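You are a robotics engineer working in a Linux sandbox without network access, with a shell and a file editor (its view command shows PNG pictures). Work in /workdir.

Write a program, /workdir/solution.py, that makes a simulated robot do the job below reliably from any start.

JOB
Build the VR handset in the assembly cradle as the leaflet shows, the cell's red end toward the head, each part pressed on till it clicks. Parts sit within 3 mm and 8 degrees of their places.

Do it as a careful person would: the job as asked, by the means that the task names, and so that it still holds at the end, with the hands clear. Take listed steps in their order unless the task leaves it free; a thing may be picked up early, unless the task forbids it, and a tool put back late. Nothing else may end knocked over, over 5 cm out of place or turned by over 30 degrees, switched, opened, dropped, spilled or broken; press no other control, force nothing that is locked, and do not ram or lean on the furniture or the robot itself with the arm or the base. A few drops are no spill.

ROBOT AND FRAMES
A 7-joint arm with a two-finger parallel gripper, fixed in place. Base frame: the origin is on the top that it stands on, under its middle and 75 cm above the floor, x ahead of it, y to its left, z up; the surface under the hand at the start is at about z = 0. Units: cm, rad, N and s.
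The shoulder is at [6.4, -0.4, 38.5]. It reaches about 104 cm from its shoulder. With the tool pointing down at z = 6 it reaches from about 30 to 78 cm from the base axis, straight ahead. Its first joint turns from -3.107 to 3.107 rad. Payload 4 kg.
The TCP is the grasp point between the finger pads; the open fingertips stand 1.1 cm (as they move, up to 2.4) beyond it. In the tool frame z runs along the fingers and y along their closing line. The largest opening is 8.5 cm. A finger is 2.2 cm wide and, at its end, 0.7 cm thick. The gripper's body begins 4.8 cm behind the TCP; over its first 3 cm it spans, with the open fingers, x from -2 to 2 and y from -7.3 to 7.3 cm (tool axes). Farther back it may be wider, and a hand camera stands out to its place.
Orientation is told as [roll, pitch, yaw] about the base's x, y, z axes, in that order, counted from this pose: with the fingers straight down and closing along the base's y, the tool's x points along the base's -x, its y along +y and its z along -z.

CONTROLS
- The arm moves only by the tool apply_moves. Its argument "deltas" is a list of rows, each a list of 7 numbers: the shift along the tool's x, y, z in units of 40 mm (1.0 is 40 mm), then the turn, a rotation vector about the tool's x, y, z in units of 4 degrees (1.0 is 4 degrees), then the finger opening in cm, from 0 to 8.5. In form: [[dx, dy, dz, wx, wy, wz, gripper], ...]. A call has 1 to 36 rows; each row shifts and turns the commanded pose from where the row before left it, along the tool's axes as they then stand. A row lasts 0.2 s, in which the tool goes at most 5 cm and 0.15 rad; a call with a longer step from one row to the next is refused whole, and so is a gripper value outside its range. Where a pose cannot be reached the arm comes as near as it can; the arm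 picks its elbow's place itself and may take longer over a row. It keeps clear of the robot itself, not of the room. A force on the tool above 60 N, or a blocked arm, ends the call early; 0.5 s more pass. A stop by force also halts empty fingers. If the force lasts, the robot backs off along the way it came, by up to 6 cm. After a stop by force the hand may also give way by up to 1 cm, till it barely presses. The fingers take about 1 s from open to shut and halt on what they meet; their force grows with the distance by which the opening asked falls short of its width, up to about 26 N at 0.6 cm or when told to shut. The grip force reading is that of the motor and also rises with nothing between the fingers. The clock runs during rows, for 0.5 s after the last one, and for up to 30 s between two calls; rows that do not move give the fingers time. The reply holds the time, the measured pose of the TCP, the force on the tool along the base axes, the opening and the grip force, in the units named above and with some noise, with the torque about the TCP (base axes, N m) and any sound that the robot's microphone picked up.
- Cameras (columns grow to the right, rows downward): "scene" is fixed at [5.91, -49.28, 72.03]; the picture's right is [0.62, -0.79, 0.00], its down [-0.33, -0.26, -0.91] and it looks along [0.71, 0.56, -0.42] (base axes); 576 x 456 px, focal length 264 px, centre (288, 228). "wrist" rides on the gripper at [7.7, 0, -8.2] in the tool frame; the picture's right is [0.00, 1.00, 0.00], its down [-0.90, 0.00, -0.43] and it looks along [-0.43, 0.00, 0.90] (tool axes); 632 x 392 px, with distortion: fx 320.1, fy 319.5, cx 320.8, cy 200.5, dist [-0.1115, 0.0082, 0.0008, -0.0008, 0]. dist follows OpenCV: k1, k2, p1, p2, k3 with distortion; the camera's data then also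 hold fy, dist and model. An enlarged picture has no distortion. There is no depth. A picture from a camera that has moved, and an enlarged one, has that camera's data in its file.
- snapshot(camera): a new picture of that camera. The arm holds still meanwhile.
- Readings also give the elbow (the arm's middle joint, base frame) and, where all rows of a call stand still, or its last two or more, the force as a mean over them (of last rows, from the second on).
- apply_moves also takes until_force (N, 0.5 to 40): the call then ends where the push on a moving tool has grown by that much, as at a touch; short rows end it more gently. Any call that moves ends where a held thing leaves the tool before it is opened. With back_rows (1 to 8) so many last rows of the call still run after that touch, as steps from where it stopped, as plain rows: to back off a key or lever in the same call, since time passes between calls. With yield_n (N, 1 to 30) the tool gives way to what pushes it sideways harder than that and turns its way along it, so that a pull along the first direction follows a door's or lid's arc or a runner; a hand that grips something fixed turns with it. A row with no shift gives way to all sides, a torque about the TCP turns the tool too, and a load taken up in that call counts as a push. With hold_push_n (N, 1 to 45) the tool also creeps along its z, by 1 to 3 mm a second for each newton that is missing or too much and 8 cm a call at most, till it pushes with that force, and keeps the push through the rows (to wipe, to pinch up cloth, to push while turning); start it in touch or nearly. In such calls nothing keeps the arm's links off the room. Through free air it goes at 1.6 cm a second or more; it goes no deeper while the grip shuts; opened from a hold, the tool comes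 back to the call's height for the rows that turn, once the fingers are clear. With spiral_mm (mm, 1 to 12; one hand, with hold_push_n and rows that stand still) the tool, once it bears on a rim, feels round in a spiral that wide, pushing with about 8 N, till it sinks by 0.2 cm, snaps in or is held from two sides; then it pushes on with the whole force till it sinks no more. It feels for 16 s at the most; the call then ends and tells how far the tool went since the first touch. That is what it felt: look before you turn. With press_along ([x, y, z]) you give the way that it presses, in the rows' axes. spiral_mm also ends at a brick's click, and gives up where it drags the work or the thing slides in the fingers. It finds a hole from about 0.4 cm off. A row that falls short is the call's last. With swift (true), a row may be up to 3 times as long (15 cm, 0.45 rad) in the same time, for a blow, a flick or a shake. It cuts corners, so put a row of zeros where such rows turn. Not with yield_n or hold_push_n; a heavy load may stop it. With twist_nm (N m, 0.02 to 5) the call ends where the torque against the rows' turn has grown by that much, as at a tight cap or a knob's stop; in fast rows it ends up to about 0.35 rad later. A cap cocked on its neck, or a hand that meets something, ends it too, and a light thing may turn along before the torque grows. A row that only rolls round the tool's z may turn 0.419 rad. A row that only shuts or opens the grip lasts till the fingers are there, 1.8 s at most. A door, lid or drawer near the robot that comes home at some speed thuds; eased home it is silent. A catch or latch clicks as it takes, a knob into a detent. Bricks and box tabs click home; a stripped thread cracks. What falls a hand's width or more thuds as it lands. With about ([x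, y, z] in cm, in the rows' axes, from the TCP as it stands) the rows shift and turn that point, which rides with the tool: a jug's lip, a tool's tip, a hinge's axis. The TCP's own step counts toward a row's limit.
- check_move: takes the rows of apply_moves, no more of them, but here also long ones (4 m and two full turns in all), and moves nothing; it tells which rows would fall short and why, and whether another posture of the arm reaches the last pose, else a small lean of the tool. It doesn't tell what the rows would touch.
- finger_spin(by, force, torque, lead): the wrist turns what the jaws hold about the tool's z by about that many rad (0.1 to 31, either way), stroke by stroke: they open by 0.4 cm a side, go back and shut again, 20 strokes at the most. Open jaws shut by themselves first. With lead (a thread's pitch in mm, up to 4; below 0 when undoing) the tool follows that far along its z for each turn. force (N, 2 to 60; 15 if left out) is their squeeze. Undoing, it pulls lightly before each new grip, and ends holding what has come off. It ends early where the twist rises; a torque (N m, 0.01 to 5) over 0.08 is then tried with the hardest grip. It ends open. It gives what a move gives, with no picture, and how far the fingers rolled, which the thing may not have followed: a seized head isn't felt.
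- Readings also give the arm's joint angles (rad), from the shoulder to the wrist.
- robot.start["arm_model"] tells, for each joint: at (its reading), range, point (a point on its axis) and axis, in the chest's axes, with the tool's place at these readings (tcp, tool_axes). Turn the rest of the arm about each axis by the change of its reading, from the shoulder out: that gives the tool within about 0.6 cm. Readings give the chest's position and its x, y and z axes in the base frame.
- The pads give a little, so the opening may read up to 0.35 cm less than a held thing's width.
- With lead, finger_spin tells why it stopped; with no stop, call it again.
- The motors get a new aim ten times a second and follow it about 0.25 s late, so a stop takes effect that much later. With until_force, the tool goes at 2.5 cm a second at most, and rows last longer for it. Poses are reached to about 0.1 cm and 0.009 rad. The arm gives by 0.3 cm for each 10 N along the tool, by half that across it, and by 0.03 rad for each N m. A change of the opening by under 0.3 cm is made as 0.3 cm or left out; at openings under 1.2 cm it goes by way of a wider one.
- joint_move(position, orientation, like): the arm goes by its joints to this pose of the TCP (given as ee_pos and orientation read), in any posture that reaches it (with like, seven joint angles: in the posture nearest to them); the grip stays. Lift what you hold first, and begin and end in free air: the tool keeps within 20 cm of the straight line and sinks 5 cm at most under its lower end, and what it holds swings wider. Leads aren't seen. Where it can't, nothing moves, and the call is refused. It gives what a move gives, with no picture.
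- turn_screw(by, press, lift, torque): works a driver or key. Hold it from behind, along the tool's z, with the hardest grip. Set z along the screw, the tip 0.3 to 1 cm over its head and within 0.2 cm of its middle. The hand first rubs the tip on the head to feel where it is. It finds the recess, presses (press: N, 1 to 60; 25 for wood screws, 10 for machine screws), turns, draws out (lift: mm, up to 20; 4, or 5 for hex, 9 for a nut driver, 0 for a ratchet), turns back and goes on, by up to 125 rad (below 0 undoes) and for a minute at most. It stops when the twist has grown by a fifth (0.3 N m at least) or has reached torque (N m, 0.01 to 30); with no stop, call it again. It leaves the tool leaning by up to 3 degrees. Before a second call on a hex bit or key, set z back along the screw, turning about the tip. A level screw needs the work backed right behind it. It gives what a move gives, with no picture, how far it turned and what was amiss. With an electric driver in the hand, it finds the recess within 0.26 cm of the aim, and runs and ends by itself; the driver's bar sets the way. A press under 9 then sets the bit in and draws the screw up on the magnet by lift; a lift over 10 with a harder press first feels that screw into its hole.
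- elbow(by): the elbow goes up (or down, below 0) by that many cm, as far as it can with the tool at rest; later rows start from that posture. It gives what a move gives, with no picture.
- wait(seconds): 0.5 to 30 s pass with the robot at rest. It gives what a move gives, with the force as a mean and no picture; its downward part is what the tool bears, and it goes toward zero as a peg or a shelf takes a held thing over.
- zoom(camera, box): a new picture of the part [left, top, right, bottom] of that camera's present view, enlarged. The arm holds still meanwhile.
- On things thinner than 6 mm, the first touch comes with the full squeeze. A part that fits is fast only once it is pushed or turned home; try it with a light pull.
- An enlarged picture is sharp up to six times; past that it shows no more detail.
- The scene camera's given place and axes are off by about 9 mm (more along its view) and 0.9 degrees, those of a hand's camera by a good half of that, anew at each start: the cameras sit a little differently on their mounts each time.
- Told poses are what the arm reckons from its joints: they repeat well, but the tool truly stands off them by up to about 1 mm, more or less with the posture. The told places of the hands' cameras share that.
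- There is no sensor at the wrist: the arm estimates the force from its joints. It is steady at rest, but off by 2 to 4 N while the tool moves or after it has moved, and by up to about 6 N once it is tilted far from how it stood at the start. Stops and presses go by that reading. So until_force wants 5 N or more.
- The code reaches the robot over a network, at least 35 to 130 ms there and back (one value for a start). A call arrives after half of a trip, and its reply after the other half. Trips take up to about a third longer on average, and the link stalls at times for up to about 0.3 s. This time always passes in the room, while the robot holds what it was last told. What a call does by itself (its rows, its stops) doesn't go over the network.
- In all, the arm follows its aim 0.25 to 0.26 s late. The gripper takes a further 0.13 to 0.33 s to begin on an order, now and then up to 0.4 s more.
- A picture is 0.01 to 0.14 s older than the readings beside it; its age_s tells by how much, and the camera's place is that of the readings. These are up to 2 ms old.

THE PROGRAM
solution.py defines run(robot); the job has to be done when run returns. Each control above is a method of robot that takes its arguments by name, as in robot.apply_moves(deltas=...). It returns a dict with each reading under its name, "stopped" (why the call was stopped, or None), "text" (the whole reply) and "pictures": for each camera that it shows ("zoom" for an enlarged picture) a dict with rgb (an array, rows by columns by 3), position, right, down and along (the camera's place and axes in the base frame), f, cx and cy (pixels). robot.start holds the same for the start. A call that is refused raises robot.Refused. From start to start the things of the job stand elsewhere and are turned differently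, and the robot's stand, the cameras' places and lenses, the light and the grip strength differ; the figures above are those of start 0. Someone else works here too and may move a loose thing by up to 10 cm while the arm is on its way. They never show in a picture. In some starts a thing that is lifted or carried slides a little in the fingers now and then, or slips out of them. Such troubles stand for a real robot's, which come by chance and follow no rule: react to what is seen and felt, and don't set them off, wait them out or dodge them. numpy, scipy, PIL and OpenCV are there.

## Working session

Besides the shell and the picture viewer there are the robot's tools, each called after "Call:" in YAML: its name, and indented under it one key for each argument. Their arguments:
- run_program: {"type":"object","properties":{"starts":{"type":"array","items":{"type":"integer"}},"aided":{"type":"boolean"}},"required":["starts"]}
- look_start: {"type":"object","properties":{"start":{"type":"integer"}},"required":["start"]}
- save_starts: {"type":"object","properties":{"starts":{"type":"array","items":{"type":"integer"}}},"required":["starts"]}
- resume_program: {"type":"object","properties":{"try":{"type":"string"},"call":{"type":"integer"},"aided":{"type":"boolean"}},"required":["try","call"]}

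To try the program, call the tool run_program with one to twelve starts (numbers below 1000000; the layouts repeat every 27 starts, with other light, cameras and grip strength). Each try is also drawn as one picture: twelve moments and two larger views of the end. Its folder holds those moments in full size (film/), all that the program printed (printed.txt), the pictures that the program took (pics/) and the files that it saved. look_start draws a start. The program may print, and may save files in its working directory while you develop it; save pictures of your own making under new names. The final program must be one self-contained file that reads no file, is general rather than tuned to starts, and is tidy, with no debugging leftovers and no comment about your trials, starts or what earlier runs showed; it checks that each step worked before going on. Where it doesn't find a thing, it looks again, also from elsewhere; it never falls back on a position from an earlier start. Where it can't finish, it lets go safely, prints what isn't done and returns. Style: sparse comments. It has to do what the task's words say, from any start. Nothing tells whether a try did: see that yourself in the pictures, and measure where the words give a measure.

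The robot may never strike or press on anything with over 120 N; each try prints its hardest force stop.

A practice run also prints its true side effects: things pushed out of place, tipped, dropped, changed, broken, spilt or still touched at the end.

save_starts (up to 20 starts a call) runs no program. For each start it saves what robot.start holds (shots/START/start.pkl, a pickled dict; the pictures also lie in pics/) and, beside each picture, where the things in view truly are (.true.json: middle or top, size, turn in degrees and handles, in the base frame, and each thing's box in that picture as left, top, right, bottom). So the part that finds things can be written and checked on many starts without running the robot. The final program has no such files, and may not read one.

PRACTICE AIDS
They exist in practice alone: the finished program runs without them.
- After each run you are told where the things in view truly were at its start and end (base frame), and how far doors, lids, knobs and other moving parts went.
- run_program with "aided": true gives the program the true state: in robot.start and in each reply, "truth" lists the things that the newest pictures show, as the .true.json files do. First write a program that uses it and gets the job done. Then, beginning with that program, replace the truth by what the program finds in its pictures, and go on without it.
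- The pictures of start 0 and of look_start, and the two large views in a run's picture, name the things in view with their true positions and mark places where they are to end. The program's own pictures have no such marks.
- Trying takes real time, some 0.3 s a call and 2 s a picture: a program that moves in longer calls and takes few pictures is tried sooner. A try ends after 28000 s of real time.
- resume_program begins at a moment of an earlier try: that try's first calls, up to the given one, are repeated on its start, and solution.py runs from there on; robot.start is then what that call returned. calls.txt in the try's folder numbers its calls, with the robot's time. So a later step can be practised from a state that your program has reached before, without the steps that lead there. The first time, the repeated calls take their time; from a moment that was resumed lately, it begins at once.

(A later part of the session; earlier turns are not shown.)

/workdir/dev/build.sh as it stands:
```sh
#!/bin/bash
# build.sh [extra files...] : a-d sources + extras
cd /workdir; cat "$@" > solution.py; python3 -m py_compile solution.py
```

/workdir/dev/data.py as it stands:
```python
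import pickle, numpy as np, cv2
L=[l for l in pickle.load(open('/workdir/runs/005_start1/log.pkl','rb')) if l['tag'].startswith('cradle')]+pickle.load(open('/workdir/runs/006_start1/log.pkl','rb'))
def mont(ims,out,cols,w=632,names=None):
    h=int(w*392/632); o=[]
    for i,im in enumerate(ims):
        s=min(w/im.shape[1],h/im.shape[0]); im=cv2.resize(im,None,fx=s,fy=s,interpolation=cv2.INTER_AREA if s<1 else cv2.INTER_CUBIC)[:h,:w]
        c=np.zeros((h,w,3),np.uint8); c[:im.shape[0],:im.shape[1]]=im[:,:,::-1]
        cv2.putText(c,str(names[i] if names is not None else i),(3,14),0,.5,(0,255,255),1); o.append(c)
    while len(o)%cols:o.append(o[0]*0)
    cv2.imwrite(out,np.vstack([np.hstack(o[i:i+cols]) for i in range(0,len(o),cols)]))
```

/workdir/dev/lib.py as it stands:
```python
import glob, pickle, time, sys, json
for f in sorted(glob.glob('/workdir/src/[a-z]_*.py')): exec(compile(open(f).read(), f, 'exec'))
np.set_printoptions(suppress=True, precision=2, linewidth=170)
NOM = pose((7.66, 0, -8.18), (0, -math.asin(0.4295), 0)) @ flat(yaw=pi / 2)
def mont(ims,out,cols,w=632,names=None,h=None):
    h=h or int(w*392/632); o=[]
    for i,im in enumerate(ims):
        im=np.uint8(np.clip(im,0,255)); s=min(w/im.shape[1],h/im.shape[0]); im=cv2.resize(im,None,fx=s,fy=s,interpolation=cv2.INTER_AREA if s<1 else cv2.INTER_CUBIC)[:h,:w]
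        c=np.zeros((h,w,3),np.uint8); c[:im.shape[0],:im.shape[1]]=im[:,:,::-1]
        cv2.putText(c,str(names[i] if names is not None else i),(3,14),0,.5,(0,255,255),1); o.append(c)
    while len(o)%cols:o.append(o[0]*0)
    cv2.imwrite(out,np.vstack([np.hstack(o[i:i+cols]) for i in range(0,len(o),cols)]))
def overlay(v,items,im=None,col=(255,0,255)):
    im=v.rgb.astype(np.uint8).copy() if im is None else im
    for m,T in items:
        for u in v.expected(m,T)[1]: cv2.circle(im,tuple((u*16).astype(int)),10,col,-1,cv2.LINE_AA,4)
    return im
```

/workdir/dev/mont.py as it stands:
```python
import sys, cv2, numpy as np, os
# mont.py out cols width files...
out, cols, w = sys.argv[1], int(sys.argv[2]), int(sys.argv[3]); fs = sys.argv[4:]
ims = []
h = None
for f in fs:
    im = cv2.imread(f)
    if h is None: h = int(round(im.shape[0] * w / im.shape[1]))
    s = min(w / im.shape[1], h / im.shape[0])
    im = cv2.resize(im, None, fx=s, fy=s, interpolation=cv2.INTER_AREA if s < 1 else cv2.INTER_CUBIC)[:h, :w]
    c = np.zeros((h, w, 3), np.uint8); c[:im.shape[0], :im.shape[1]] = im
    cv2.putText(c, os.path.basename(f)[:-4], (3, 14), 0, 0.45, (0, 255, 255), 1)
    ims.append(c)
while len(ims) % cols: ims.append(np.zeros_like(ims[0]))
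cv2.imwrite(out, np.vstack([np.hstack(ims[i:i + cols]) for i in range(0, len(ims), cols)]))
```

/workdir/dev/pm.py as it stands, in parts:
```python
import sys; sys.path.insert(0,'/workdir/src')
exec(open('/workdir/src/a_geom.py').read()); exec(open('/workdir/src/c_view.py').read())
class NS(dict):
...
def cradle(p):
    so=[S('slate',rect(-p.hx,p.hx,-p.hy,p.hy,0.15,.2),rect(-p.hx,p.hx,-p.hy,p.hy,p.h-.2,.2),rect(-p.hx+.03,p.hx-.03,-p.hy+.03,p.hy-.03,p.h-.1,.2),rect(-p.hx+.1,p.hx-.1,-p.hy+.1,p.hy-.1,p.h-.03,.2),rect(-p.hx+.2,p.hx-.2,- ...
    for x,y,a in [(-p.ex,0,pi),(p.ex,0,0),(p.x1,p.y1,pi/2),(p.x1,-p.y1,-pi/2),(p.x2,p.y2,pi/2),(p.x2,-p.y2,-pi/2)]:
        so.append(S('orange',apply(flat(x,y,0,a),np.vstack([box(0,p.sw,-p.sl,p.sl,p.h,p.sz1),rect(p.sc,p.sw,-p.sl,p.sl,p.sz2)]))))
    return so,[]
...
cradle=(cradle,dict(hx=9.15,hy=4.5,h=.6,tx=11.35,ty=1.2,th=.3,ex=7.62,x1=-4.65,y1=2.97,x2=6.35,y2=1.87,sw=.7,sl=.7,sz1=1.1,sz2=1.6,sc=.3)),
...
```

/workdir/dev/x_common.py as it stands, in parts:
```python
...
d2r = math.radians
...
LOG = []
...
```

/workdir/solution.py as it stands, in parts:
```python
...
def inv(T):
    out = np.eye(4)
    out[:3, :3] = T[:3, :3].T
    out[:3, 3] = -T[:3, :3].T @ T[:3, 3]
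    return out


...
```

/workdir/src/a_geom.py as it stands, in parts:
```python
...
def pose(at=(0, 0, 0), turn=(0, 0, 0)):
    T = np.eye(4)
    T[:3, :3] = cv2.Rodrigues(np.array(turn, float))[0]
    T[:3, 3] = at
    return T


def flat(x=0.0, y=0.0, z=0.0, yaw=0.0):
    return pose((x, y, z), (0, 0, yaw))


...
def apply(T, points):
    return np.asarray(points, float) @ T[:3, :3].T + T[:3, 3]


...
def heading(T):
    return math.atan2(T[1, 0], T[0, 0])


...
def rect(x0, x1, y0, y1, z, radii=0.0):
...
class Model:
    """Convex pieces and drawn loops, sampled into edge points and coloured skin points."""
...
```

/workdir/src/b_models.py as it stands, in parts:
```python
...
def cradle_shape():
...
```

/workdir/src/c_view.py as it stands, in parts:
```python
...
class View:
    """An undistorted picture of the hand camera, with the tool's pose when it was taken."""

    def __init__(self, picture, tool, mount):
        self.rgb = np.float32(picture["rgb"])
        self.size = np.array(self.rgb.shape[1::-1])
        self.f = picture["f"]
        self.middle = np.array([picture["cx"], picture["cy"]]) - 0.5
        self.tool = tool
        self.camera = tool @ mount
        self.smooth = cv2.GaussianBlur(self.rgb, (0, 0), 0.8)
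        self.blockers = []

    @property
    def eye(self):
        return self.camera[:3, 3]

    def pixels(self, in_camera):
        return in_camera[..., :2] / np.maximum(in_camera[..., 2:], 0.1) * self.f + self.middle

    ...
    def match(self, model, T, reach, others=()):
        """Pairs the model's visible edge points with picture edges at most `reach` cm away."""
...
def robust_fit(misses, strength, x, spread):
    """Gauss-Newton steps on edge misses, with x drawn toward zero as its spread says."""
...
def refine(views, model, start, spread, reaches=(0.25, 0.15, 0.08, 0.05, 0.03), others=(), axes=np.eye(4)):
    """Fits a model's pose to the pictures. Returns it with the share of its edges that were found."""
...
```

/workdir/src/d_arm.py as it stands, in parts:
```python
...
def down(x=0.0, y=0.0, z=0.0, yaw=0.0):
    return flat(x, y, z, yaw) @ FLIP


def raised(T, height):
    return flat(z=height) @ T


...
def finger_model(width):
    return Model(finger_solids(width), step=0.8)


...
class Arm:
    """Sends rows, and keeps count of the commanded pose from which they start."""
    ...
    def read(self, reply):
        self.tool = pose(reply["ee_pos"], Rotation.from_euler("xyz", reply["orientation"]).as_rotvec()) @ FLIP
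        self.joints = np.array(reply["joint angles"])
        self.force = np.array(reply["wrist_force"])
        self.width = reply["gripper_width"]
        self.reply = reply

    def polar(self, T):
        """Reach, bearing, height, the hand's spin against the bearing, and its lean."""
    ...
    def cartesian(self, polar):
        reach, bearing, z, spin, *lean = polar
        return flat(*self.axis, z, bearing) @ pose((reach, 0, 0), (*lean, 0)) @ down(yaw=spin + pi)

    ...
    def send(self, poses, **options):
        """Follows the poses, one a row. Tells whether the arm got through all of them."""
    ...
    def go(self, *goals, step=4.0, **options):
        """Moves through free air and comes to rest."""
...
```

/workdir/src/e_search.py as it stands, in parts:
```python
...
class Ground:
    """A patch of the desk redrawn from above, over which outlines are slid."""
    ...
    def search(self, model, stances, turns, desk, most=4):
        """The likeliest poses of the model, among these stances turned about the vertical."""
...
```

```bash
cd /workdir && python3 - <<'EOF'
s=open('src/c_view.py').read()
s=s.replace('''    def __init__(self, picture, tool, mount):
''','''    def __init__(self, picture, tool, mount, zoom=1.0):
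''').replace('''        self.f = picture["f"]
''','''        self.told_f = picture["f"]
''').replace('''        self.camera = tool @ mount
''','').replace('''        self.blockers = []

    @property
    def eye(self):
        return self.camera[:3, 3]
''','''        self.blockers = []
        self.remount(mount, zoom)

    def remount(self, mount, zoom):
        self.camera = self.tool @ mount
        self.eye = self.camera[:3, 3]
        self.f = self.told_f * zoom
''')
open('src/c_view.py','w').write(s)
EOF
cat >> src/d_arm.py <<'EOF'


class Camera:
    """The hand camera, whose true place on its mount is worked out from pictures of the cradle."""

    def __init__(self, arm):
        self.arm = arm
        self.lens = arm.robot.snapshot(camera="wrist")["pictures"]["wrist"]
        self.size = np.array(self.lens["rgb"].shape[1::-1])
        axes = np.column_stack([self.lens[axis] for axis in ("right", "down", "along")])
        self.told = inv(arm.tool) @ pose(self.lens["position"], Rotation.from_matrix(axes).as_rotvec())
        self.mount, self.zoom = self.told, 1.0

    def pixels(self, tool, points):
        seen = apply(inv(tool @ self.mount), points)
        xy = np.clip(seen[:, :2] / np.maximum(seen[:, 2:], 1), -1.3, 1.3)
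        r2 = (xy ** 2).sum(1, keepdims=True)
        k1, k2 = self.lens["dist"][:2]
        return xy * (1 + k1 * r2 + k2 * r2 * r2) * self.lens["f"] + (self.lens["cx"], self.lens["cy"])

    def shoot(self, points=None):
        """A picture enlarged to these points, or of the whole view."""
        low, high = np.zeros(2), self.size
        if points is not None:
            uv = np.clip(self.pixels(self.arm.tool, points), 0, self.size)
            span = self.size * np.clip(((np.ptp(uv, axis=0) + 12) / self.size).max(), 1 / 6, 1)
            low = np.clip((uv.min(0) + uv.max(0) - span) / 2, 0, self.size - span)
            high = low + span
        picture = self.arm.robot.zoom(camera="wrist", box=[int(v) for v in (*low, *high)])["pictures"]["zoom"]
        view = View(picture, self.arm.tool, self.mount, self.zoom)
        view.blockers.append((finger_model(round(self.arm.width, 1)), self.arm.tool, 0.08))
        return view

    def calibrate(self, views, model, start):
        """Fits the mount and the lens together with the pose of a thing seen from several sides."""
        def unpack(x):
            return self.told @ pose(x[:3], x[3:6]), 1 + x[6], start @ flat(*x[7:])

        def misses(x):
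            mount, zoom, T = unpack(x)
            return np.concatenate([m.misses(inv(m.view.tool @ mount) @ T, zoom / self.zoom) for m in matches])

        x = np.zeros(11)
        spread = [0.5] * 3 + [0.01] * 3 + [0.005, 2, 2, 0.01, 0.1]
        loose = [refine([view], model, start, [1.5, 1.5, 0.7, 0.01, 0.01, 0.05], (1, 0.7, 0.4, 0.25, 0.15, 0.08))[0]
                 for view in views]
        for reach in (0.1, 0.1, 0.06, 0.04, 0.03):
            matches = [m for m in (view.match(model, T, reach) for view, T in zip(views, loose)) if m]
            for softness in (100, 10, 3, 1) if not x.any() else (1,):
                x = robust_fit(lambda y: misses(y) / softness, np.concatenate([m.strength for m in matches]), x, spread)
            self.mount, self.zoom, T = unpack(x)
            loose = [T] * len(views)
            for view in views:
                view.remount(self.mount, self.zoom)
        return T
EOF
cat > dev/x3.py <<'EOF'

def run(robot):
    arm = Arm(robot); cam = Camera(arm)
    zoom = robot.zoom
    tag = [""]
    def logged(**kw):
        r = zoom(**kw)
        LOG.append(dict(tag=tag[0], pic=r["pictures"]["zoom"], tool=arm.tool, width=arm.width, truth=r.get("truth"), joints=arm.joints))
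        return r
    robot.zoom = logged
    m = Model(*cradle_shape(), .3)
    arm.send([raised(arm.aim, h) for h in np.linspace(0, 45 - arm.tool[2, 3], 7)[1:]])
    C = None
    for b in (15, -35, 65):
        arm.go(arm.cartesian((46, d2r(b), 44, 0, 0, -0.25)))
        tag[0] = "first"
        v = cam.shoot()
        for sc, T in Ground(v, flat(6, 0, 0, d2r(b)) @ flat(42), (26, 40)).search(m, [np.eye(4)], [2 * pi], np.full(3, 150.), 1):
            tag[0] = "cradle far"
            v = cam.shoot(apply(T, m.corners * 1.3))
            sc2, T = Ground(v, T, (14, 8)).search(m, [np.eye(4)], [2 * pi], np.full(3, 150.), 1)[0]
            T, sup = refine([v], m, T, [1, 1, .7, .01, .01, .1], (.6, .4, .25, .15, .08))
            print(b, round(sc, 2), round(sc2, 2), T[:3, 3], round(sup, 2), end="; ")
            if sup > .5 and sc2 > .15: C = flat(*T[:2, 3], 0, heading(T))
        if C is not None: break
    def station(x, y, z, yaw):
        p = arm.polar(C @ down(x, y, z, yaw)); p[0] = np.clip(p[0], 32, 58); p[3] = np.clip(p[3], -2.4, 2.4)
        if not arm.go(arm.cartesian(p)): print("SHORT", arm.reply["text"][:200])
    for x, y in ((-27, 8), (-27, -14), (0, -14), (25, -14), (25, 8), (0, 8)):
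        station(x, y - 10, 42, pi / 2)
        tag[0] = f"patch {x} {y}"
        cam.shoot(apply(C, rect(x - 19, x + 19, y - 14, y + 14, 0)))
        if y > 0:
            tag[0] = "wide"; cam.shoot()
    for x, y, z, yaw in ((0, -3, 14, pi / 2), (3, -1, 13, .9 * pi), (-4, -2, 9, .25 * pi)):
        station(x, y, z, yaw); tag[0] = "cal"
        cam.shoot(apply(C, m.corners))
    print(arm.joints)
    pickle.dump((LOG, C, cam.told), open("log.pkl", "wb"))
EOF
dev/build.sh src/[a-e]_*.py dev/x_common.py dev/x3.py
```

```text
(no output)
```

Call:
run_program:
  starts: [27,37]
  aided: true

```text
start 27: the program ran to its end; ended at 33 s after 26 calls; force stops 0; side effects: none; picture: runs/015_start27/film.png
truly, at the start (base frame, cm): lower shell middle [64.8, 1.1, 1.0], turned 111.0 degrees; circuit board middle [31.7, 34.1, 0.7], turned -29.0 degrees; stick module middle [26.1, 17.4, 1.2], turned 17.0 degrees; square key middle [50.0, 22.9, 1.0], turned 96.0 degrees; square key middle [21.3, 19.2, 1.0], turned 159.0 degrees; face plate middle [28.6, 27.5, 0.9], turned 22.0 degrees; thumb cap middle [42.0, 1.9, 0.8], turned 65.0 degrees; battery cell middle [45.0, 9.1, 0.7], turned -131.0 degrees; battery cover middle [74.2, 13.2, 0.8], turned 92.0 degrees
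truly, at the end (base frame, cm): lower shell middle [64.8, 1.1, 1.0], turned 111.0 degrees; circuit board middle [31.7, 34.1, 0.7], turned -29.0 degrees; stick module middle [26.1, 17.4, 1.2], turned 17.0 degrees; square key middle [21.3, 19.2, 1.0], turned 159.0 degrees; face plate middle [28.6, 27.5, 0.9], turned 22.0 degrees; thumb cap middle [42.0, 1.9, 0.8], turned 65.0 degrees; battery cell middle [45.0, 9.1, 0.7], turned -131.0 degrees; battery cover middle [74.2, 13.2, 0.8], turned 92.0 degrees; parts rest middle [16.5, 11.5, 0.8], turned 0.0 degrees; leaflet middle [57.6, 36.1, 14.2], turned -3.0 degrees
15 0.31 0.44 [40.324 17.851  1.064] 0.58; [ 0.702  0.717  0.307  2.222 -0.74   0.302 -1.669]

start 37: the program ran to its end; ended at 39 s after 26 calls; force stops 0; side effects: none; picture: runs/015_start37/film.png
truly, at the start (base frame, cm): lower shell middle [18.3, -21.7, 1.0], turned -104.0 degrees; circuit board middle [54.7, -22.4, 1.0], turned 58.0 degrees; stick module middle [46.4, -34.5, 1.2], turned 51.0 degrees; square key middle [48.6, -5.9, 1.0], turned -99.0 degrees; square key middle [83.6, -19.8, 1.0], turned 122.0 degrees; face plate middle [54.1, -14.5, 0.9], turned -95.0 degrees; thumb cap middle [60.4, -40.8, 0.8], turned -43.0 degrees; battery cell middle [63.8, -30.7, 0.7], turned 131.0 degrees; battery cover middle [42.8, -19.2, 0.8], turned -119.0 degrees; parts rest middle [68.5, -21.5, 0.8], turned 180.0 degrees; leaflet middle [34.2, -43.7, 14.2], turned 179.0 degrees
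truly, at the end (base frame, cm): lower shell middle [18.3, -21.7, 1.0], turned -104.0 degrees; circuit board middle [54.7, -22.4, 1.0], turned 58.0 degrees; stick module middle [46.4, -34.5, 1.2], turned 51.0 degrees; square key middle [48.6, -5.9, 1.0], turned -99.0 degrees; square key middle [83.6, -19.8, 1.0], turned 122.0 degrees; face plate middle [54.1, -14.5, 0.9], turned -95.0 degrees; thumb cap middle [60.4, -40.8, 0.8], turned -43.0 degrees; battery cell middle [63.8, -30.7, 0.7], turned 131.0 degrees; battery cover middle [42.8, -19.2, 0.8], turned -119.0 degrees; leaflet middle [34.2, -43.7, 14.2], turned 179.0 degrees; parts rest middle [68.5, -21.5, 0.8], turned 180.0 degrees
15 0.15 0.34 [ 44.911 -28.58    0.107] 0.72; [-0.265  0.915  0.473  1.665 -0.585  0.705  1.836]
```

```bash
cd /workdir; rm -f view/a.png; python3 -c "
import sys,glob; sys.path.insert(0,'dev')
from data import *
F=sum([pickle.load(open(f,'rb'))[0] for f in sorted(glob.glob('runs/015*/log.pkl'))],[])
mont([l['pic']['rgb'] for l in F],'view/a.png',5,380,[l['tag'] for l in F])"
```

```text
(no output)
```

View /workdir/view/a.png

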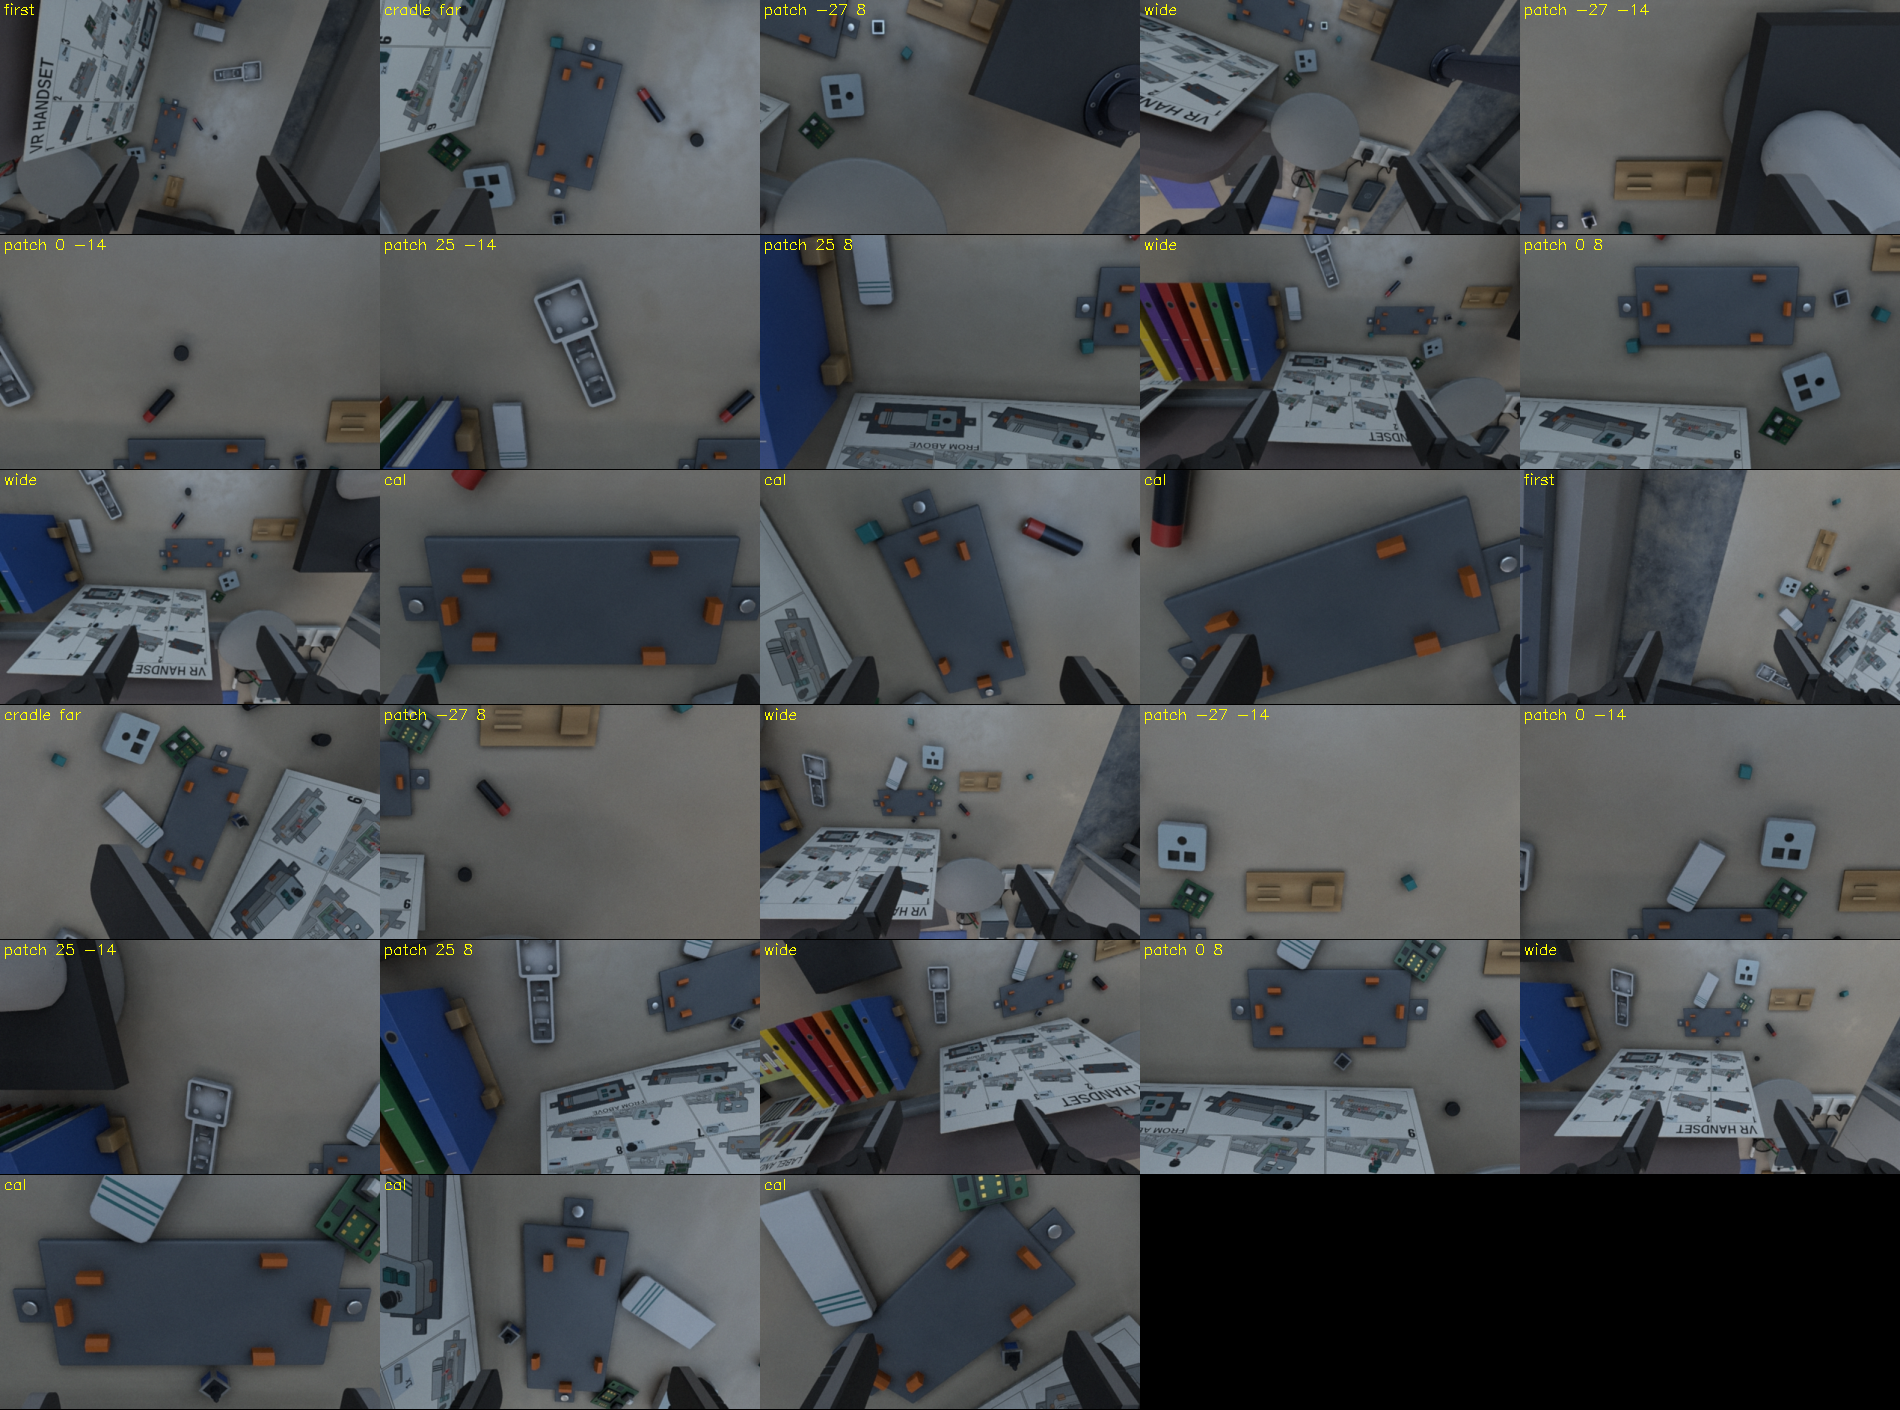

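Call:
save_starts:
  starts: [37,64]

```text
shots/37: start.pkl, pics/000_scene.true.json, pics/000_wrist.true.json
start 64: the simulator could not run this start; take another
```

```bash
cd /workdir; python3 - <<'EOF'
import pickle,json
for n in (10,37,64):
    s=pickle.load(open(f'shots/{n}/start.pkl','rb')); print(s['ee_pos'],s['wrist_force'],[ (t['centre'],t['yaw'],t['tilt']) for t in json.load(open(f'shots/{n}/pics/000_scene.true.json'))['things'] if t['name']=='leaflet'])
EOF
rm -f view/a.png; python3 dev/mont.py view/a.png 2 632 shots/10/pics/000_wrist.png shots/37/pics/000_wrist.png
```

```text
[19.82, -41.46, 25.45] [0.0, -0.3, -0.3] [([34.3, -44.3, 14.4], 180.0, 1)]
[48.63, -11.42, 31.6] [0.0, 0.0, 0.0] [([34.2, -43.7, 14.2], 179.0, 0)]Traceback (most recent call last):
  File "<stdin>", line 3, in <module>
FileNotFoundError: [Errno 2] No such file or directory: 'shots/64/start.pkl'
```

View /workdir/view/a.png

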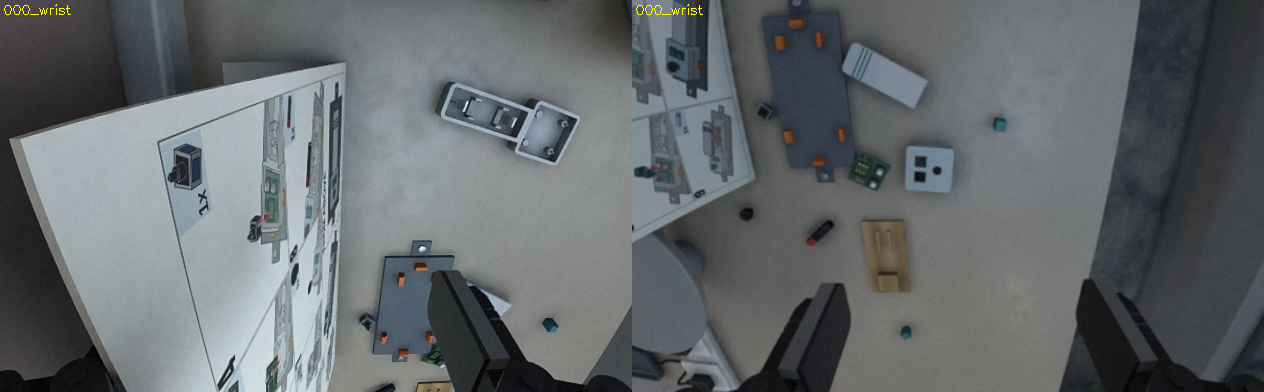

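Call:
run_program:
  starts: [28,29,30,31,32,33,34,35,36,38,39,40]
  aided: true

```text
start 28: the program ran to its end; ended at 33 s after 26 calls; force stops 0; side effects: none; picture: runs/017_start28/film.png
truly, at the start (base frame, cm): lower shell middle [78.1, 16.9, 1.0], turned 23.0 degrees; circuit board middle [50.2, 5.6, 0.7], turned 43.0 degrees; stick module middle [18.1, 24.0, 1.2], turned 175.0 degrees; square key middle [41.5, -2.3, 1.0], turned 15.0 degrees; square key middle [34.0, -5.1, 1.0], turned 19.0 degrees; face plate middle [52.4, -5.8, 0.9], turned 24.0 degrees; thumb cap middle [53.8, 20.3, 0.8], turned -36.0 degrees; battery cell middle [41.5, 5.0, 0.7], turned -31.0 degrees; battery cover middle [71.0, -3.8, 0.8], turned 160.0 degrees; leaflet middle [67.6, 30.6, 14.2], turned 1.0 degrees; parts rest middle [26.5, 6.5, 0.8], turned 0.0 degrees; blue binder middle [91.5, 13.5, 9.2], turned 0.0 degrees
truly, at the end (base frame, cm): lower shell middle [78.1, 16.9, 1.0], turned 23.0 degrees; circuit board middle [50.2, 5.6, 0.7], turned 43.0 degrees; stick module middle [18.1, 24.0, 1.2], turned 175.0 degrees; square key middle [41.5, -2.3, 1.0], turned 15.0 degrees; square key middle [34.0, -5.1, 1.0], turned 19.0 degrees; face plate middle [52.4, -5.8, 0.9], turned 24.0 degrees; thumb cap middle [53.8, 20.3, 0.8], turned -36.0 degrees; battery cell middle [41.5, 5.0, 0.7], turned -31.0 degrees; battery cover middle [71.0, -3.8, 0.8], turned 160.0 degrees; parts rest middle [26.5, 6.5, 0.8], turned 0.0 degrees; leaflet middle [67.6, 30.6, 14.2], turned 1.0 degrees
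15 0.27 0.47 [50.065 14.375  1.105] 0.65; [ 0.344  0.766  0.068  1.963 -0.12   0.412 -2.286]

start 29: the program ran to its end; ended at 33 s after 26 calls; force stops 0; side effects: none; picture: runs/017_start29/film.png
truly, at the start (base frame, cm): lower shell middle [53.1, -2.3, 1.0], turned -5.0 degrees; circuit board middle [39.6, 17.1, 1.0], turned -56.0 degrees; stick module middle [24.5, 27.0, 1.2], turned 8.0 degrees; square key middle [23.0, 23.2, 1.0], turned -101.0 degrees; square key middle [27.0, 33.1, 1.0], turned -150.0 degrees; face plate middle [25.5, 3.7, 0.9], turned -41.0 degrees; thumb cap middle [36.7, -0.9, 0.8], turned 49.0 degrees; battery cell middle [12.0, 30.6, 0.7], turned 5.0 degrees; battery cover middle [66.1, 20.8, 0.8], turned -93.0 degrees
truly, at the end (base frame, cm): lower shell middle [53.1, -2.3, 1.0], turned -5.0 degrees; circuit board middle [39.6, 17.1, 1.0], turned -56.0 degrees; stick module middle [24.5, 27.0, 1.2], turned 8.0 degrees; square key middle [23.0, 23.2, 1.0], turned -101.0 degrees; square key middle [27.0, 33.1, 1.0], turned -150.0 degrees; face plate middle [25.5, 3.7, 0.9], turned -41.0 degrees; thumb cap middle [36.7, -0.9, 0.8], turned 49.0 degrees; battery cell middle [12.0, 30.6, 0.7], turned 5.0 degrees; battery cover middle [66.1, 20.8, 0.8], turned -93.0 degrees; parts rest middle [16.5, 16.5, 0.8], turned 0.0 degrees; leaflet middle [57.1, 41.5, 14.2], turned -1.0 degrees
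15 0.34 0.48 [40.467 23.675  1.156] 0.64; [ 0.75   0.728  0.188  2.117 -0.394  0.326 -2.016]

start 30: the program ran to its end; ended at 31 s after 26 calls; force stops 0; side effects: none; picture: runs/017_start30/film.png
truly, at the start (base frame, cm): lower shell middle [64.6, 12.1, 1.0], turned 99.0 degrees; circuit board middle [40.1, 11.8, 0.7], turned -89.0 degrees; stick module middle [16.5, 28.8, 1.2], turned 40.0 degrees; square key middle [21.3, 33.2, 1.0], turned -135.0 degrees; square key middle [34.2, 32.7, 1.0], turned 85.0 degrees; face plate middle [31.7, 7.9, 0.9], turned -11.0 degrees; thumb cap middle [55.1, 15.9, 0.8], turned 170.0 degrees; battery cell middle [32.3, 39.2, 0.7], turned 131.0 degrees; battery cover middle [63.3, 29.2, 0.8], turned -107.0 degrees; leaflet middle [59.2, 46.1, 14.2], turned 1.0 degrees; ballpoint pen middle [23.7, 74.1, 6.4], turned -180.0 degrees; parts rest middle [21.5, 21.5, 0.8], turned 0.0 degrees; ballpoint pen middle [23.7, 76.5, 6.4], turned 180.0 degrees; pen pot middle [24.5, 75.0, 4.9], turned 180.0 degrees
truly, at the end (base frame, cm): lower shell middle [64.6, 12.1, 1.0], turned 99.0 degrees; circuit board middle [40.1, 11.8, 0.7], turned -89.0 degrees; stick module middle [16.5, 28.8, 1.2], turned 40.0 degrees; square key middle [21.3, 33.2, 1.0], turned -135.0 degrees; square key middle [34.2, 32.7, 1.0], turned 85.0 degrees; face plate middle [31.7, 7.9, 0.9], turned -11.0 degrees; thumb cap middle [55.1, 15.9, 0.8], turned 170.0 degrees; battery cell middle [32.3, 39.2, 0.7], turned 131.0 degrees; battery cover middle [63.3, 29.2, 0.8], turned -107.0 degrees; parts rest middle [21.5, 21.5, 0.8], turned 0.0 degrees; leaflet middle [59.2, 46.1, 14.2], turned 1.0 degrees; blue binder middle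 [86.5, 28.5, 9.2], turned 0.0 degrees
15 0.41 0.54 [45.688 28.943  1.023] 0.65; [ 0.946  0.836  0.449  1.876 -0.63   0.572 -1.834]

start 31: the program ran to its end; ended at 31 s after 26 calls; force stops 0; side effects: none; picture: runs/017_start31/film.png
truly, at the start (base frame, cm): lower shell middle [54.8, 3.3, 1.0], turned -54.0 degrees; circuit board middle [19.9, 30.8, 1.6], turned 149.0 degrees; stick module middle [36.2, 31.6, 1.2], turned 103.0 degrees; square key middle [4.4, 22.1, 1.0], turned 70.0 degrees; square key middle [28.4, 32.0, 1.0], turned -85.0 degrees; face plate middle [25.8, 14.4, 0.9], turned -113.0 degrees; battery cell middle [37.4, 13.8, 0.7], turned -36.0 degrees; battery cover middle [58.4, 25.7, 0.8], turned -161.0 degrees; leaflet middle [52.7, 41.0, 14.2], turned -2.0 degrees; blue binder middle [76.5, 23.5, 9.2], turned 0.0 degrees; parts rest middle [11.5, 16.5, 0.8], turned 0.0 degrees; green binder middle [80.9, 23.5, 9.2], turned 0.0 degrees
truly, at the end (base frame, cm): lower shell middle [54.8, 3.3, 1.0], turned -54.0 degrees; circuit board middle [19.9, 30.8, 1.6], turned 149.0 degrees; stick module middle [36.2, 31.6, 1.2], turned 103.0 degrees; square key middle [4.4, 22.1, 1.0], turned 70.0 degrees; square key middle [28.4, 32.0, 1.0], turned -85.0 degrees; face plate middle [25.8, 14.4, 0.9], turned -113.0 degrees; thumb cap middle [18.4, 29.7, 0.9], turned -15.0 degrees; battery cell middle [37.4, 13.8, 0.7], turned -36.0 degrees; battery cover middle [58.4, 25.7, 0.8], turned -161.0 degrees; parts rest middle [11.5, 16.5, 0.8], turned 0.0 degrees; leaflet middle [52.7, 41.0, 14.2], turned -2.0 degrees
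15 0.21 0.45 [35.278 23.871  0.332] 0.53; [ 0.85   0.7    0.182  2.25  -0.525  0.227 -1.881]

start 32: the program ran to its end; ended at 31 s after 26 calls; force stops 0; side effects: none; picture: runs/017_start32/film.png
truly, at the start (base frame, cm): lower shell middle [66.5, 4.9, 1.0], turned 152.0 degrees; circuit board middle [53.5, 12.2, 1.0], turned 40.0 degrees; stick module middle [36.8, 10.7, 1.2], turned 152.0 degrees; square key middle [41.8, 12.0, 1.0], turned -26.0 degrees; face plate middle [66.9, 21.8, 0.9], turned 92.0 degrees; thumb cap middle [48.6, -3.1, 0.8], turned 156.0 degrees; battery cell middle [49.4, 4.8, 0.7], turned -166.0 degrees; battery cover middle [81.4, 12.8, 0.8], turned -47.0 degrees; parts rest middle [26.5, 11.5, 0.8], turned 0.0 degrees; leaflet middle [60.9, 34.3, 14.2], turned -2.0 degrees
truly, at the end (base frame, cm): lower shell middle [66.5, 4.9, 1.0], turned 152.0 degrees; circuit board middle [53.5, 12.2, 1.0], turned 40.0 degrees; stick module middle [36.8, 10.7, 1.2], turned 152.0 degrees; square key middle [41.8, 12.0, 1.0], turned -26.0 degrees; square key middle [28.4, 21.6, 1.0], turned -104.0 degrees; face plate middle [66.9, 21.8, 0.9], turned 92.0 degrees; thumb cap middle [48.6, -3.1, 0.8], turned 156.0 degrees; battery cell middle [49.4, 4.8, 0.7], turned -166.0 degrees; battery cover middle [81.4, 12.8, 0.8], turned -47.0 degrees; leaflet middle [60.9, 34.3, 14.2], turned -2.0 degrees; parts rest middle [26.5, 11.5, 0.8], turned 0.0 degrees
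15 0.14 0.44 [50.286 18.383  0.625] 0.58; [ 0.695  0.824  0.461  1.918 -0.668  0.553 -1.789]

start 33: the program ran to its end; ended at 50 s after 27 calls; force stops 0; side effects: none; picture: runs/017_start33/film.png
truly, at the start (base frame, cm): lower shell middle [48.3, -27.0, 1.0], turned -41.0 degrees; circuit board middle [28.2, 26.7, 0.7], turned -122.0 degrees; stick module middle [47.0, 5.8, 1.2], turned 153.0 degrees; square key middle [29.5, 16.0, 1.0], turned -156.0 degrees; square key middle [9.3, 27.1, 1.0], turned -151.0 degrees; face plate middle [24.0, -10.3, 0.9], turned 175.0 degrees; thumb cap middle [36.8, -10.9, 0.8], turned 119.0 degrees; battery cell middle [25.3, 18.8, 0.7], turned 42.0 degrees; battery cover middle [53.3, -14.5, 0.8], turned -122.0 degrees; blue binder middle [67.2, -26.9, 9.2], turned -45.0 degrees; green binder middle [70.3, -30.0, 9.2], turned -45.0 degrees; orange binder middle [73.4, -33.1, 9.2], turned -45.0 degrees; red binder middle [76.5, -36.2, 9.2], turned -45.0 degrees; purple binder middle [79.6, -39.3, 9.2], turned -45.0 degrees; leaflet middle [62.1, 3.7, 14.2], turned -44.0 degrees; slotted sorter middle [75.0, -34.6, 2.5], turned -45.0 degrees
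truly, at the end (base frame, cm): circuit board middle [28.2, 26.7, 0.7], turned -122.0 degrees; stick module middle [47.0, 5.8, 1.2], turned 153.0 degrees; square key middle [29.5, 16.0, 1.0], turned -156.0 degrees; square key middle [9.3, 27.1, 1.0], turned -151.0 degrees; face plate middle [24.0, -10.3, 0.9], turned 175.0 degrees; thumb cap middle [36.8, -10.9, 0.8], turned 119.0 degrees; battery cell middle [25.3, 18.8, 0.7], turned 42.0 degrees; battery cover middle [53.3, -14.5, 0.8], turned -122.0 degrees; leaflet middle [62.1, 3.7, 14.2], turned -44.0 degrees; parts rest middle [16.3, 14.1, 0.8], turned -45.0 degrees; blue binder middle [67.2, -26.9, 9.2], turned -45.0 degrees
15 0.14 0.48 [37.697  2.636  0.361] 0.76; SHORT time: 20.5
ee_pos: [-14.0, 24.94, 41.99]
orientation: [0.003, -0.005, 0.759]
wrist_force: [0.4, 0.4, -1.0]
torque: [0.11, 0.21, 0.0]
gripper_width: 8.53
gripper_force: 0.0
joint angles: [1.127, 0.592,
[-0.546  1.052 -1.045  2.264  1.435  0.862  1.021]

start 34: the program ran to its end; ended at 29 s after 26 calls; force stops 0; side effects: none; picture: runs/017_start34/film.png
truly, at the start (base frame, cm): lower shell middle [69.4, 15.3, 1.0], turned -114.0 degrees; circuit board middle [23.6, 12.3, 1.6], turned 154.0 degrees; stick module middle [30.7, 18.7, 1.2], turned 50.0 degrees; square key middle [47.5, 35.4, 1.0], turned 119.0 degrees; square key middle [35.2, 33.2, 1.0], turned -84.0 degrees; face plate middle [57.9, 34.9, 0.9], turned -83.0 degrees; thumb cap middle [72.8, 28.9, 0.8], turned 108.0 degrees; battery cell middle [9.3, 36.0, 0.7], turned -173.0 degrees; battery cover middle [44.6, 12.8, 0.8], turned 100.0 degrees; parts rest middle [20.7, 14.8, 0.8], turned -34.0 degrees
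truly, at the end (base frame, cm): lower shell middle [69.4, 15.3, 1.0], turned -114.0 degrees; circuit board middle [23.6, 12.3, 1.6], turned 154.0 degrees; stick module middle [30.7, 18.7, 1.2], turned 50.0 degrees; square key middle [47.5, 35.4, 1.0], turned 119.0 degrees; square key middle [35.2, 33.2, 1.0], turned -84.0 degrees; face plate middle [57.9, 34.9, 0.9], turned -83.0 degrees; thumb cap middle [72.8, 28.9, 0.8], turned 108.0 degrees; battery cell middle [9.3, 36.0, 0.7], turned -173.0 degrees; battery cover middle [44.6, 12.8, 0.8], turned 100.0 degrees; parts rest middle [20.7, 14.8, 0.8], turned -34.0 degrees; leaflet middle [62.2, 46.4, 14.2], turned -1.0 degrees
15 0.36 0.43 [44.925 27.85   0.454] 0.6; [ 0.552  0.791 -0.122  1.904  0.199  0.457 -2.58 ]

start 35: the program ran to its end; ended at 32 s after 26 calls; force stops 0; side effects: none; picture: runs/017_start35/film.png
truly, at the start (base frame, cm): lower shell middle [69.3, 10.7, 1.0], turned 178.0 degrees; circuit board middle [43.1, 22.2, 1.0], turned 131.0 degrees; stick module middle [52.8, 23.1, 1.2], turned -42.0 degrees; square key middle [35.4, 10.4, 1.0], turned -18.0 degrees; square key middle [33.9, 19.2, 1.0], turned -138.0 degrees; face plate middle [21.9, 33.1, 0.9], turned 48.0 degrees; thumb cap middle [49.8, 17.9, 0.8], turned -70.0 degrees; battery cell middle [30.4, 26.5, 1.0], turned 85.0 degrees; battery cover middle [61.8, 31.9, 0.8], turned -163.0 degrees; leaflet middle [54.0, 46.2, 14.2], turned -2.0 degrees; ballpoint pen middle [18.6, 74.1, 6.4], turned -180.0 degrees; parts rest middle [16.5, 21.5, 0.8], turned 0.0 degrees; ballpoint pen middle [18.7, 76.5, 6.4], turned 180.0 degrees; pen pot middle [19.5, 75.0, 4.9], turned 180.0 degrees; label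 printer plug middle [-0.5, 61.5, 3.2], turned -180.0 degrees
truly, at the end (base frame, cm): lower shell middle [69.3, 10.7, 1.0], turned 178.0 degrees; circuit board middle [43.1, 22.2, 1.0], turned 131.0 degrees; stick module middle [52.8, 23.1, 1.2], turned -42.0 degrees; square key middle [33.9, 19.2, 1.0], turned -138.0 degrees; face plate middle [21.9, 33.1, 0.9], turned 48.0 degrees; thumb cap middle [49.8, 17.9, 0.8], turned -70.0 degrees; battery cell middle [30.4, 26.5, 1.0], turned 85.0 degrees; battery cover middle [61.8, 31.9, 0.8], turned -163.0 degrees; parts rest middle [16.5, 21.5, 0.8], turned 0.0 degrees; leaflet middle [54.0, 46.2, 14.2], turned -2.0 degrees
15 0.38 0.49 [39.671 28.774 -0.454] 0.72; [ 1.     0.775  0.386  2.039 -0.653  0.447 -1.777]

start 36: the program ran to its end; ended at 31 s after 26 calls; force stops 0; side effects: none; picture: runs/017_start36/film.png
truly, at the start (base frame, cm): lower shell middle [65.0, 18.2, 1.0], turned 35.0 degrees; circuit board middle [36.9, 31.2, 0.7], turned 83.0 degrees; stick module middle [13.7, 36.5, 1.2], turned -85.0 degrees; square key middle [23.9, 34.2, 1.0], turned -126.0 degrees; face plate middle [39.7, 6.1, 0.9], turned -8.0 degrees; thumb cap middle [45.0, 31.8, 0.8], turned 170.0 degrees; battery cell middle [44.7, 23.6, 1.3], turned -3.0 degrees; battery cover middle [60.5, 2.0, 0.8], turned -145.0 degrees
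truly, at the end (base frame, cm): lower shell middle [65.0, 18.2, 1.0], turned 35.0 degrees; circuit board middle [36.9, 31.2, 0.7], turned 83.0 degrees; stick module middle [13.7, 36.5, 1.2], turned -85.0 degrees; square key middle [23.9, 34.2, 1.0], turned -126.0 degrees; square key middle [34.6, 36.8, 1.0], turned -8.0 degrees; face plate middle [39.7, 6.1, 0.9], turned -8.0 degrees; thumb cap middle [45.0, 31.8, 0.8], turned 170.0 degrees; battery cell middle [44.7, 23.6, 1.3], turned -3.0 degrees; battery cover middle [60.5, 2.0, 0.8], turned -145.0 degrees; parts rest middle [21.5, 16.5, 0.8], turned 0.0 degrees; leaflet middle [62.0, 40.8, 14.2], turned 0.0 degrees; blue binder middle [86.5, 23.5, 9.2], turned 0.0 degrees
15 0.35 0.42 [45.822 22.789  0.593] 0.7; [ 0.792  0.789  0.386  1.986 -0.609  0.482 -1.829]

start 38: the program ran to its end; ended at 35 s after 26 calls; force stops 0; side effects: none; picture: runs/017_start38/film.png
truly, at the start (base frame, cm): lower shell middle [35.9, -39.1, 1.0], turned 10.0 degrees; circuit board middle [35.1, 6.9, 0.7], turned -157.0 degrees; stick module middle [53.8, -15.1, 1.2], turned -151.0 degrees; square key middle [40.8, 3.3, 1.0], turned -54.0 degrees; square key middle [45.9, -8.3, 1.0], turned 162.0 degrees; face plate middle [30.0, -14.4, 1.0], turned 56.0 degrees; thumb cap middle [20.9, -18.4, 0.8], turned 126.0 degrees; battery cell middle [31.9, -24.5, 0.7], turned 43.0 degrees; battery cover middle [56.5, -30.6, 0.8], turned -143.0 degrees; leaflet middle [63.9, -11.9, 14.2], turned -44.0 degrees
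truly, at the end (base frame, cm): lower shell middle [35.9, -39.1, 1.0], turned 10.0 degrees; circuit board middle [35.1, 6.9, 0.7], turned -157.0 degrees; stick module middle [53.8, -15.1, 1.2], turned -151.0 degrees; square key middle [40.8, 3.3, 1.0], turned -54.0 degrees; square key middle [45.9, -8.3, 1.0], turned 162.0 degrees; face plate middle [30.0, -14.4, 1.0], turned 56.0 degrees; thumb cap middle [20.9, -18.4, 0.8], turned 126.0 degrees; battery cell middle [31.9, -24.5, 0.7], turned 43.0 degrees; battery cover middle [56.5, -30.6, 0.8], turned -143.0 degrees; parts rest middle [19.8, -3.5, 0.8], turned -45.0 degrees; leaflet middle [63.9, -11.9, 14.2], turned -44.0 degrees
15 0.15 0.41 [ 41.433 -15.527   0.357] 0.78; [ 0.086  0.815  0.726  2.236 -1.176  0.552 -1.246]

start 39: the program ran to its end; ended at 31 s after 26 calls; force stops 0; side effects: none; picture: runs/017_start39/film.png
truly, at the start (base frame, cm): lower shell middle [69.3, 15.0, 1.0], turned 124.0 degrees; circuit board middle [44.0, 28.4, 1.3], turned -172.0 degrees; square key middle [43.7, 33.8, 1.0], turned 106.0 degrees; square key middle [28.7, 29.0, 1.0], turned -178.0 degrees; face plate middle [54.9, 15.8, 0.9], turned -146.0 degrees; thumb cap middle [75.4, 28.2, 0.8], turned -69.0 degrees; battery cell middle [36.1, 22.5, 1.1], turned -94.0 degrees; battery cover middle [59.2, 30.5, 0.8], turned 153.0 degrees; leaflet middle [62.4, 46.5, 14.2], turned -1.0 degrees; parts rest middle [21.5, 21.5, 0.8], turned 0.0 degrees
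truly, at the end (base frame, cm): lower shell middle [69.3, 15.0, 1.0], turned 124.0 degrees; circuit board middle [44.0, 28.4, 1.3], turned -172.0 degrees; stick module middle [22.2, 28.8, 1.2], turned 162.0 degrees; square key middle [43.7, 33.8, 1.0], turned 106.0 degrees; square key middle [28.7, 29.0, 1.0], turned -178.0 degrees; face plate middle [54.9, 15.8, 0.9], turned -146.0 degrees; battery cell middle [36.1, 22.5, 1.1], turned -94.0 degrees; battery cover middle [59.2, 30.5, 0.8], turned 153.0 degrees; parts rest middle [21.5, 21.5, 0.8], turned 0.0 degrees; leaflet middle [62.4, 46.5, 14.2], turned -1.0 degrees; blue binder middle [86.5, 28.5, 9.2], turned 0.0 degrees
15 0.38 0.48 [45.778 29.049  0.262] 0.65; [ 0.883  0.82   0.354  1.868 -0.511  0.545 -1.934]

start 40: the program ran to its end; ended at 30 s after 26 calls; force stops 0; side effects: none; picture: runs/017_start40/film.png
truly, at the start (base frame, cm): lower shell middle [62.9, 25.1, 1.0], turned -35.0 degrees; circuit board middle [27.9, 13.9, 0.7], turned -27.0 degrees; square key middle [37.2, 19.8, 1.0], turned 66.0 degrees; face plate middle [13.6, 37.1, 0.9], turned 132.0 degrees; thumb cap middle [56.8, 12.8, 0.8], turned 53.0 degrees; battery cell middle [36.2, 13.9, 0.7], turned 173.0 degrees; battery cover middle [48.3, 22.7, 0.8], turned -144.0 degrees; leaflet middle [48.8, 44.2, 14.2], turned 0.0 degrees; blue binder middle [81.5, 28.5, 9.2], turned 0.0 degrees; green binder middle [85.9, 28.5, 9.2], turned 0.0 degrees
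truly, at the end (base frame, cm): lower shell middle [62.9, 25.1, 1.0], turned -35.0 degrees; circuit board middle [27.9, 13.9, 0.7], turned -27.0 degrees; stick module middle [29.0, 32.9, 1.2], turned 65.0 degrees; square key middle [30.5, 21.6, 1.0], turned -102.0 degrees; square key middle [37.2, 19.8, 1.0], turned 66.0 degrees; face plate middle [13.6, 37.1, 0.9], turned 132.0 degrees; thumb cap middle [56.8, 12.8, 0.8], turned 53.0 degrees; battery cell middle [36.2, 13.9, 0.7], turned 173.0 degrees; battery cover middle [48.3, 22.7, 0.8], turned -144.0 degrees; leaflet middle [48.8, 44.2, 14.2], turned 0.0 degrees; parts rest middle [16.5, 21.5, 0.8], turned 0.0 degrees
15 0.36 0.5 [40.555 28.184  0.731] 0.74; [ 0.689  0.75  -0.021  2.014  0.037  0.375 -2.433]
```

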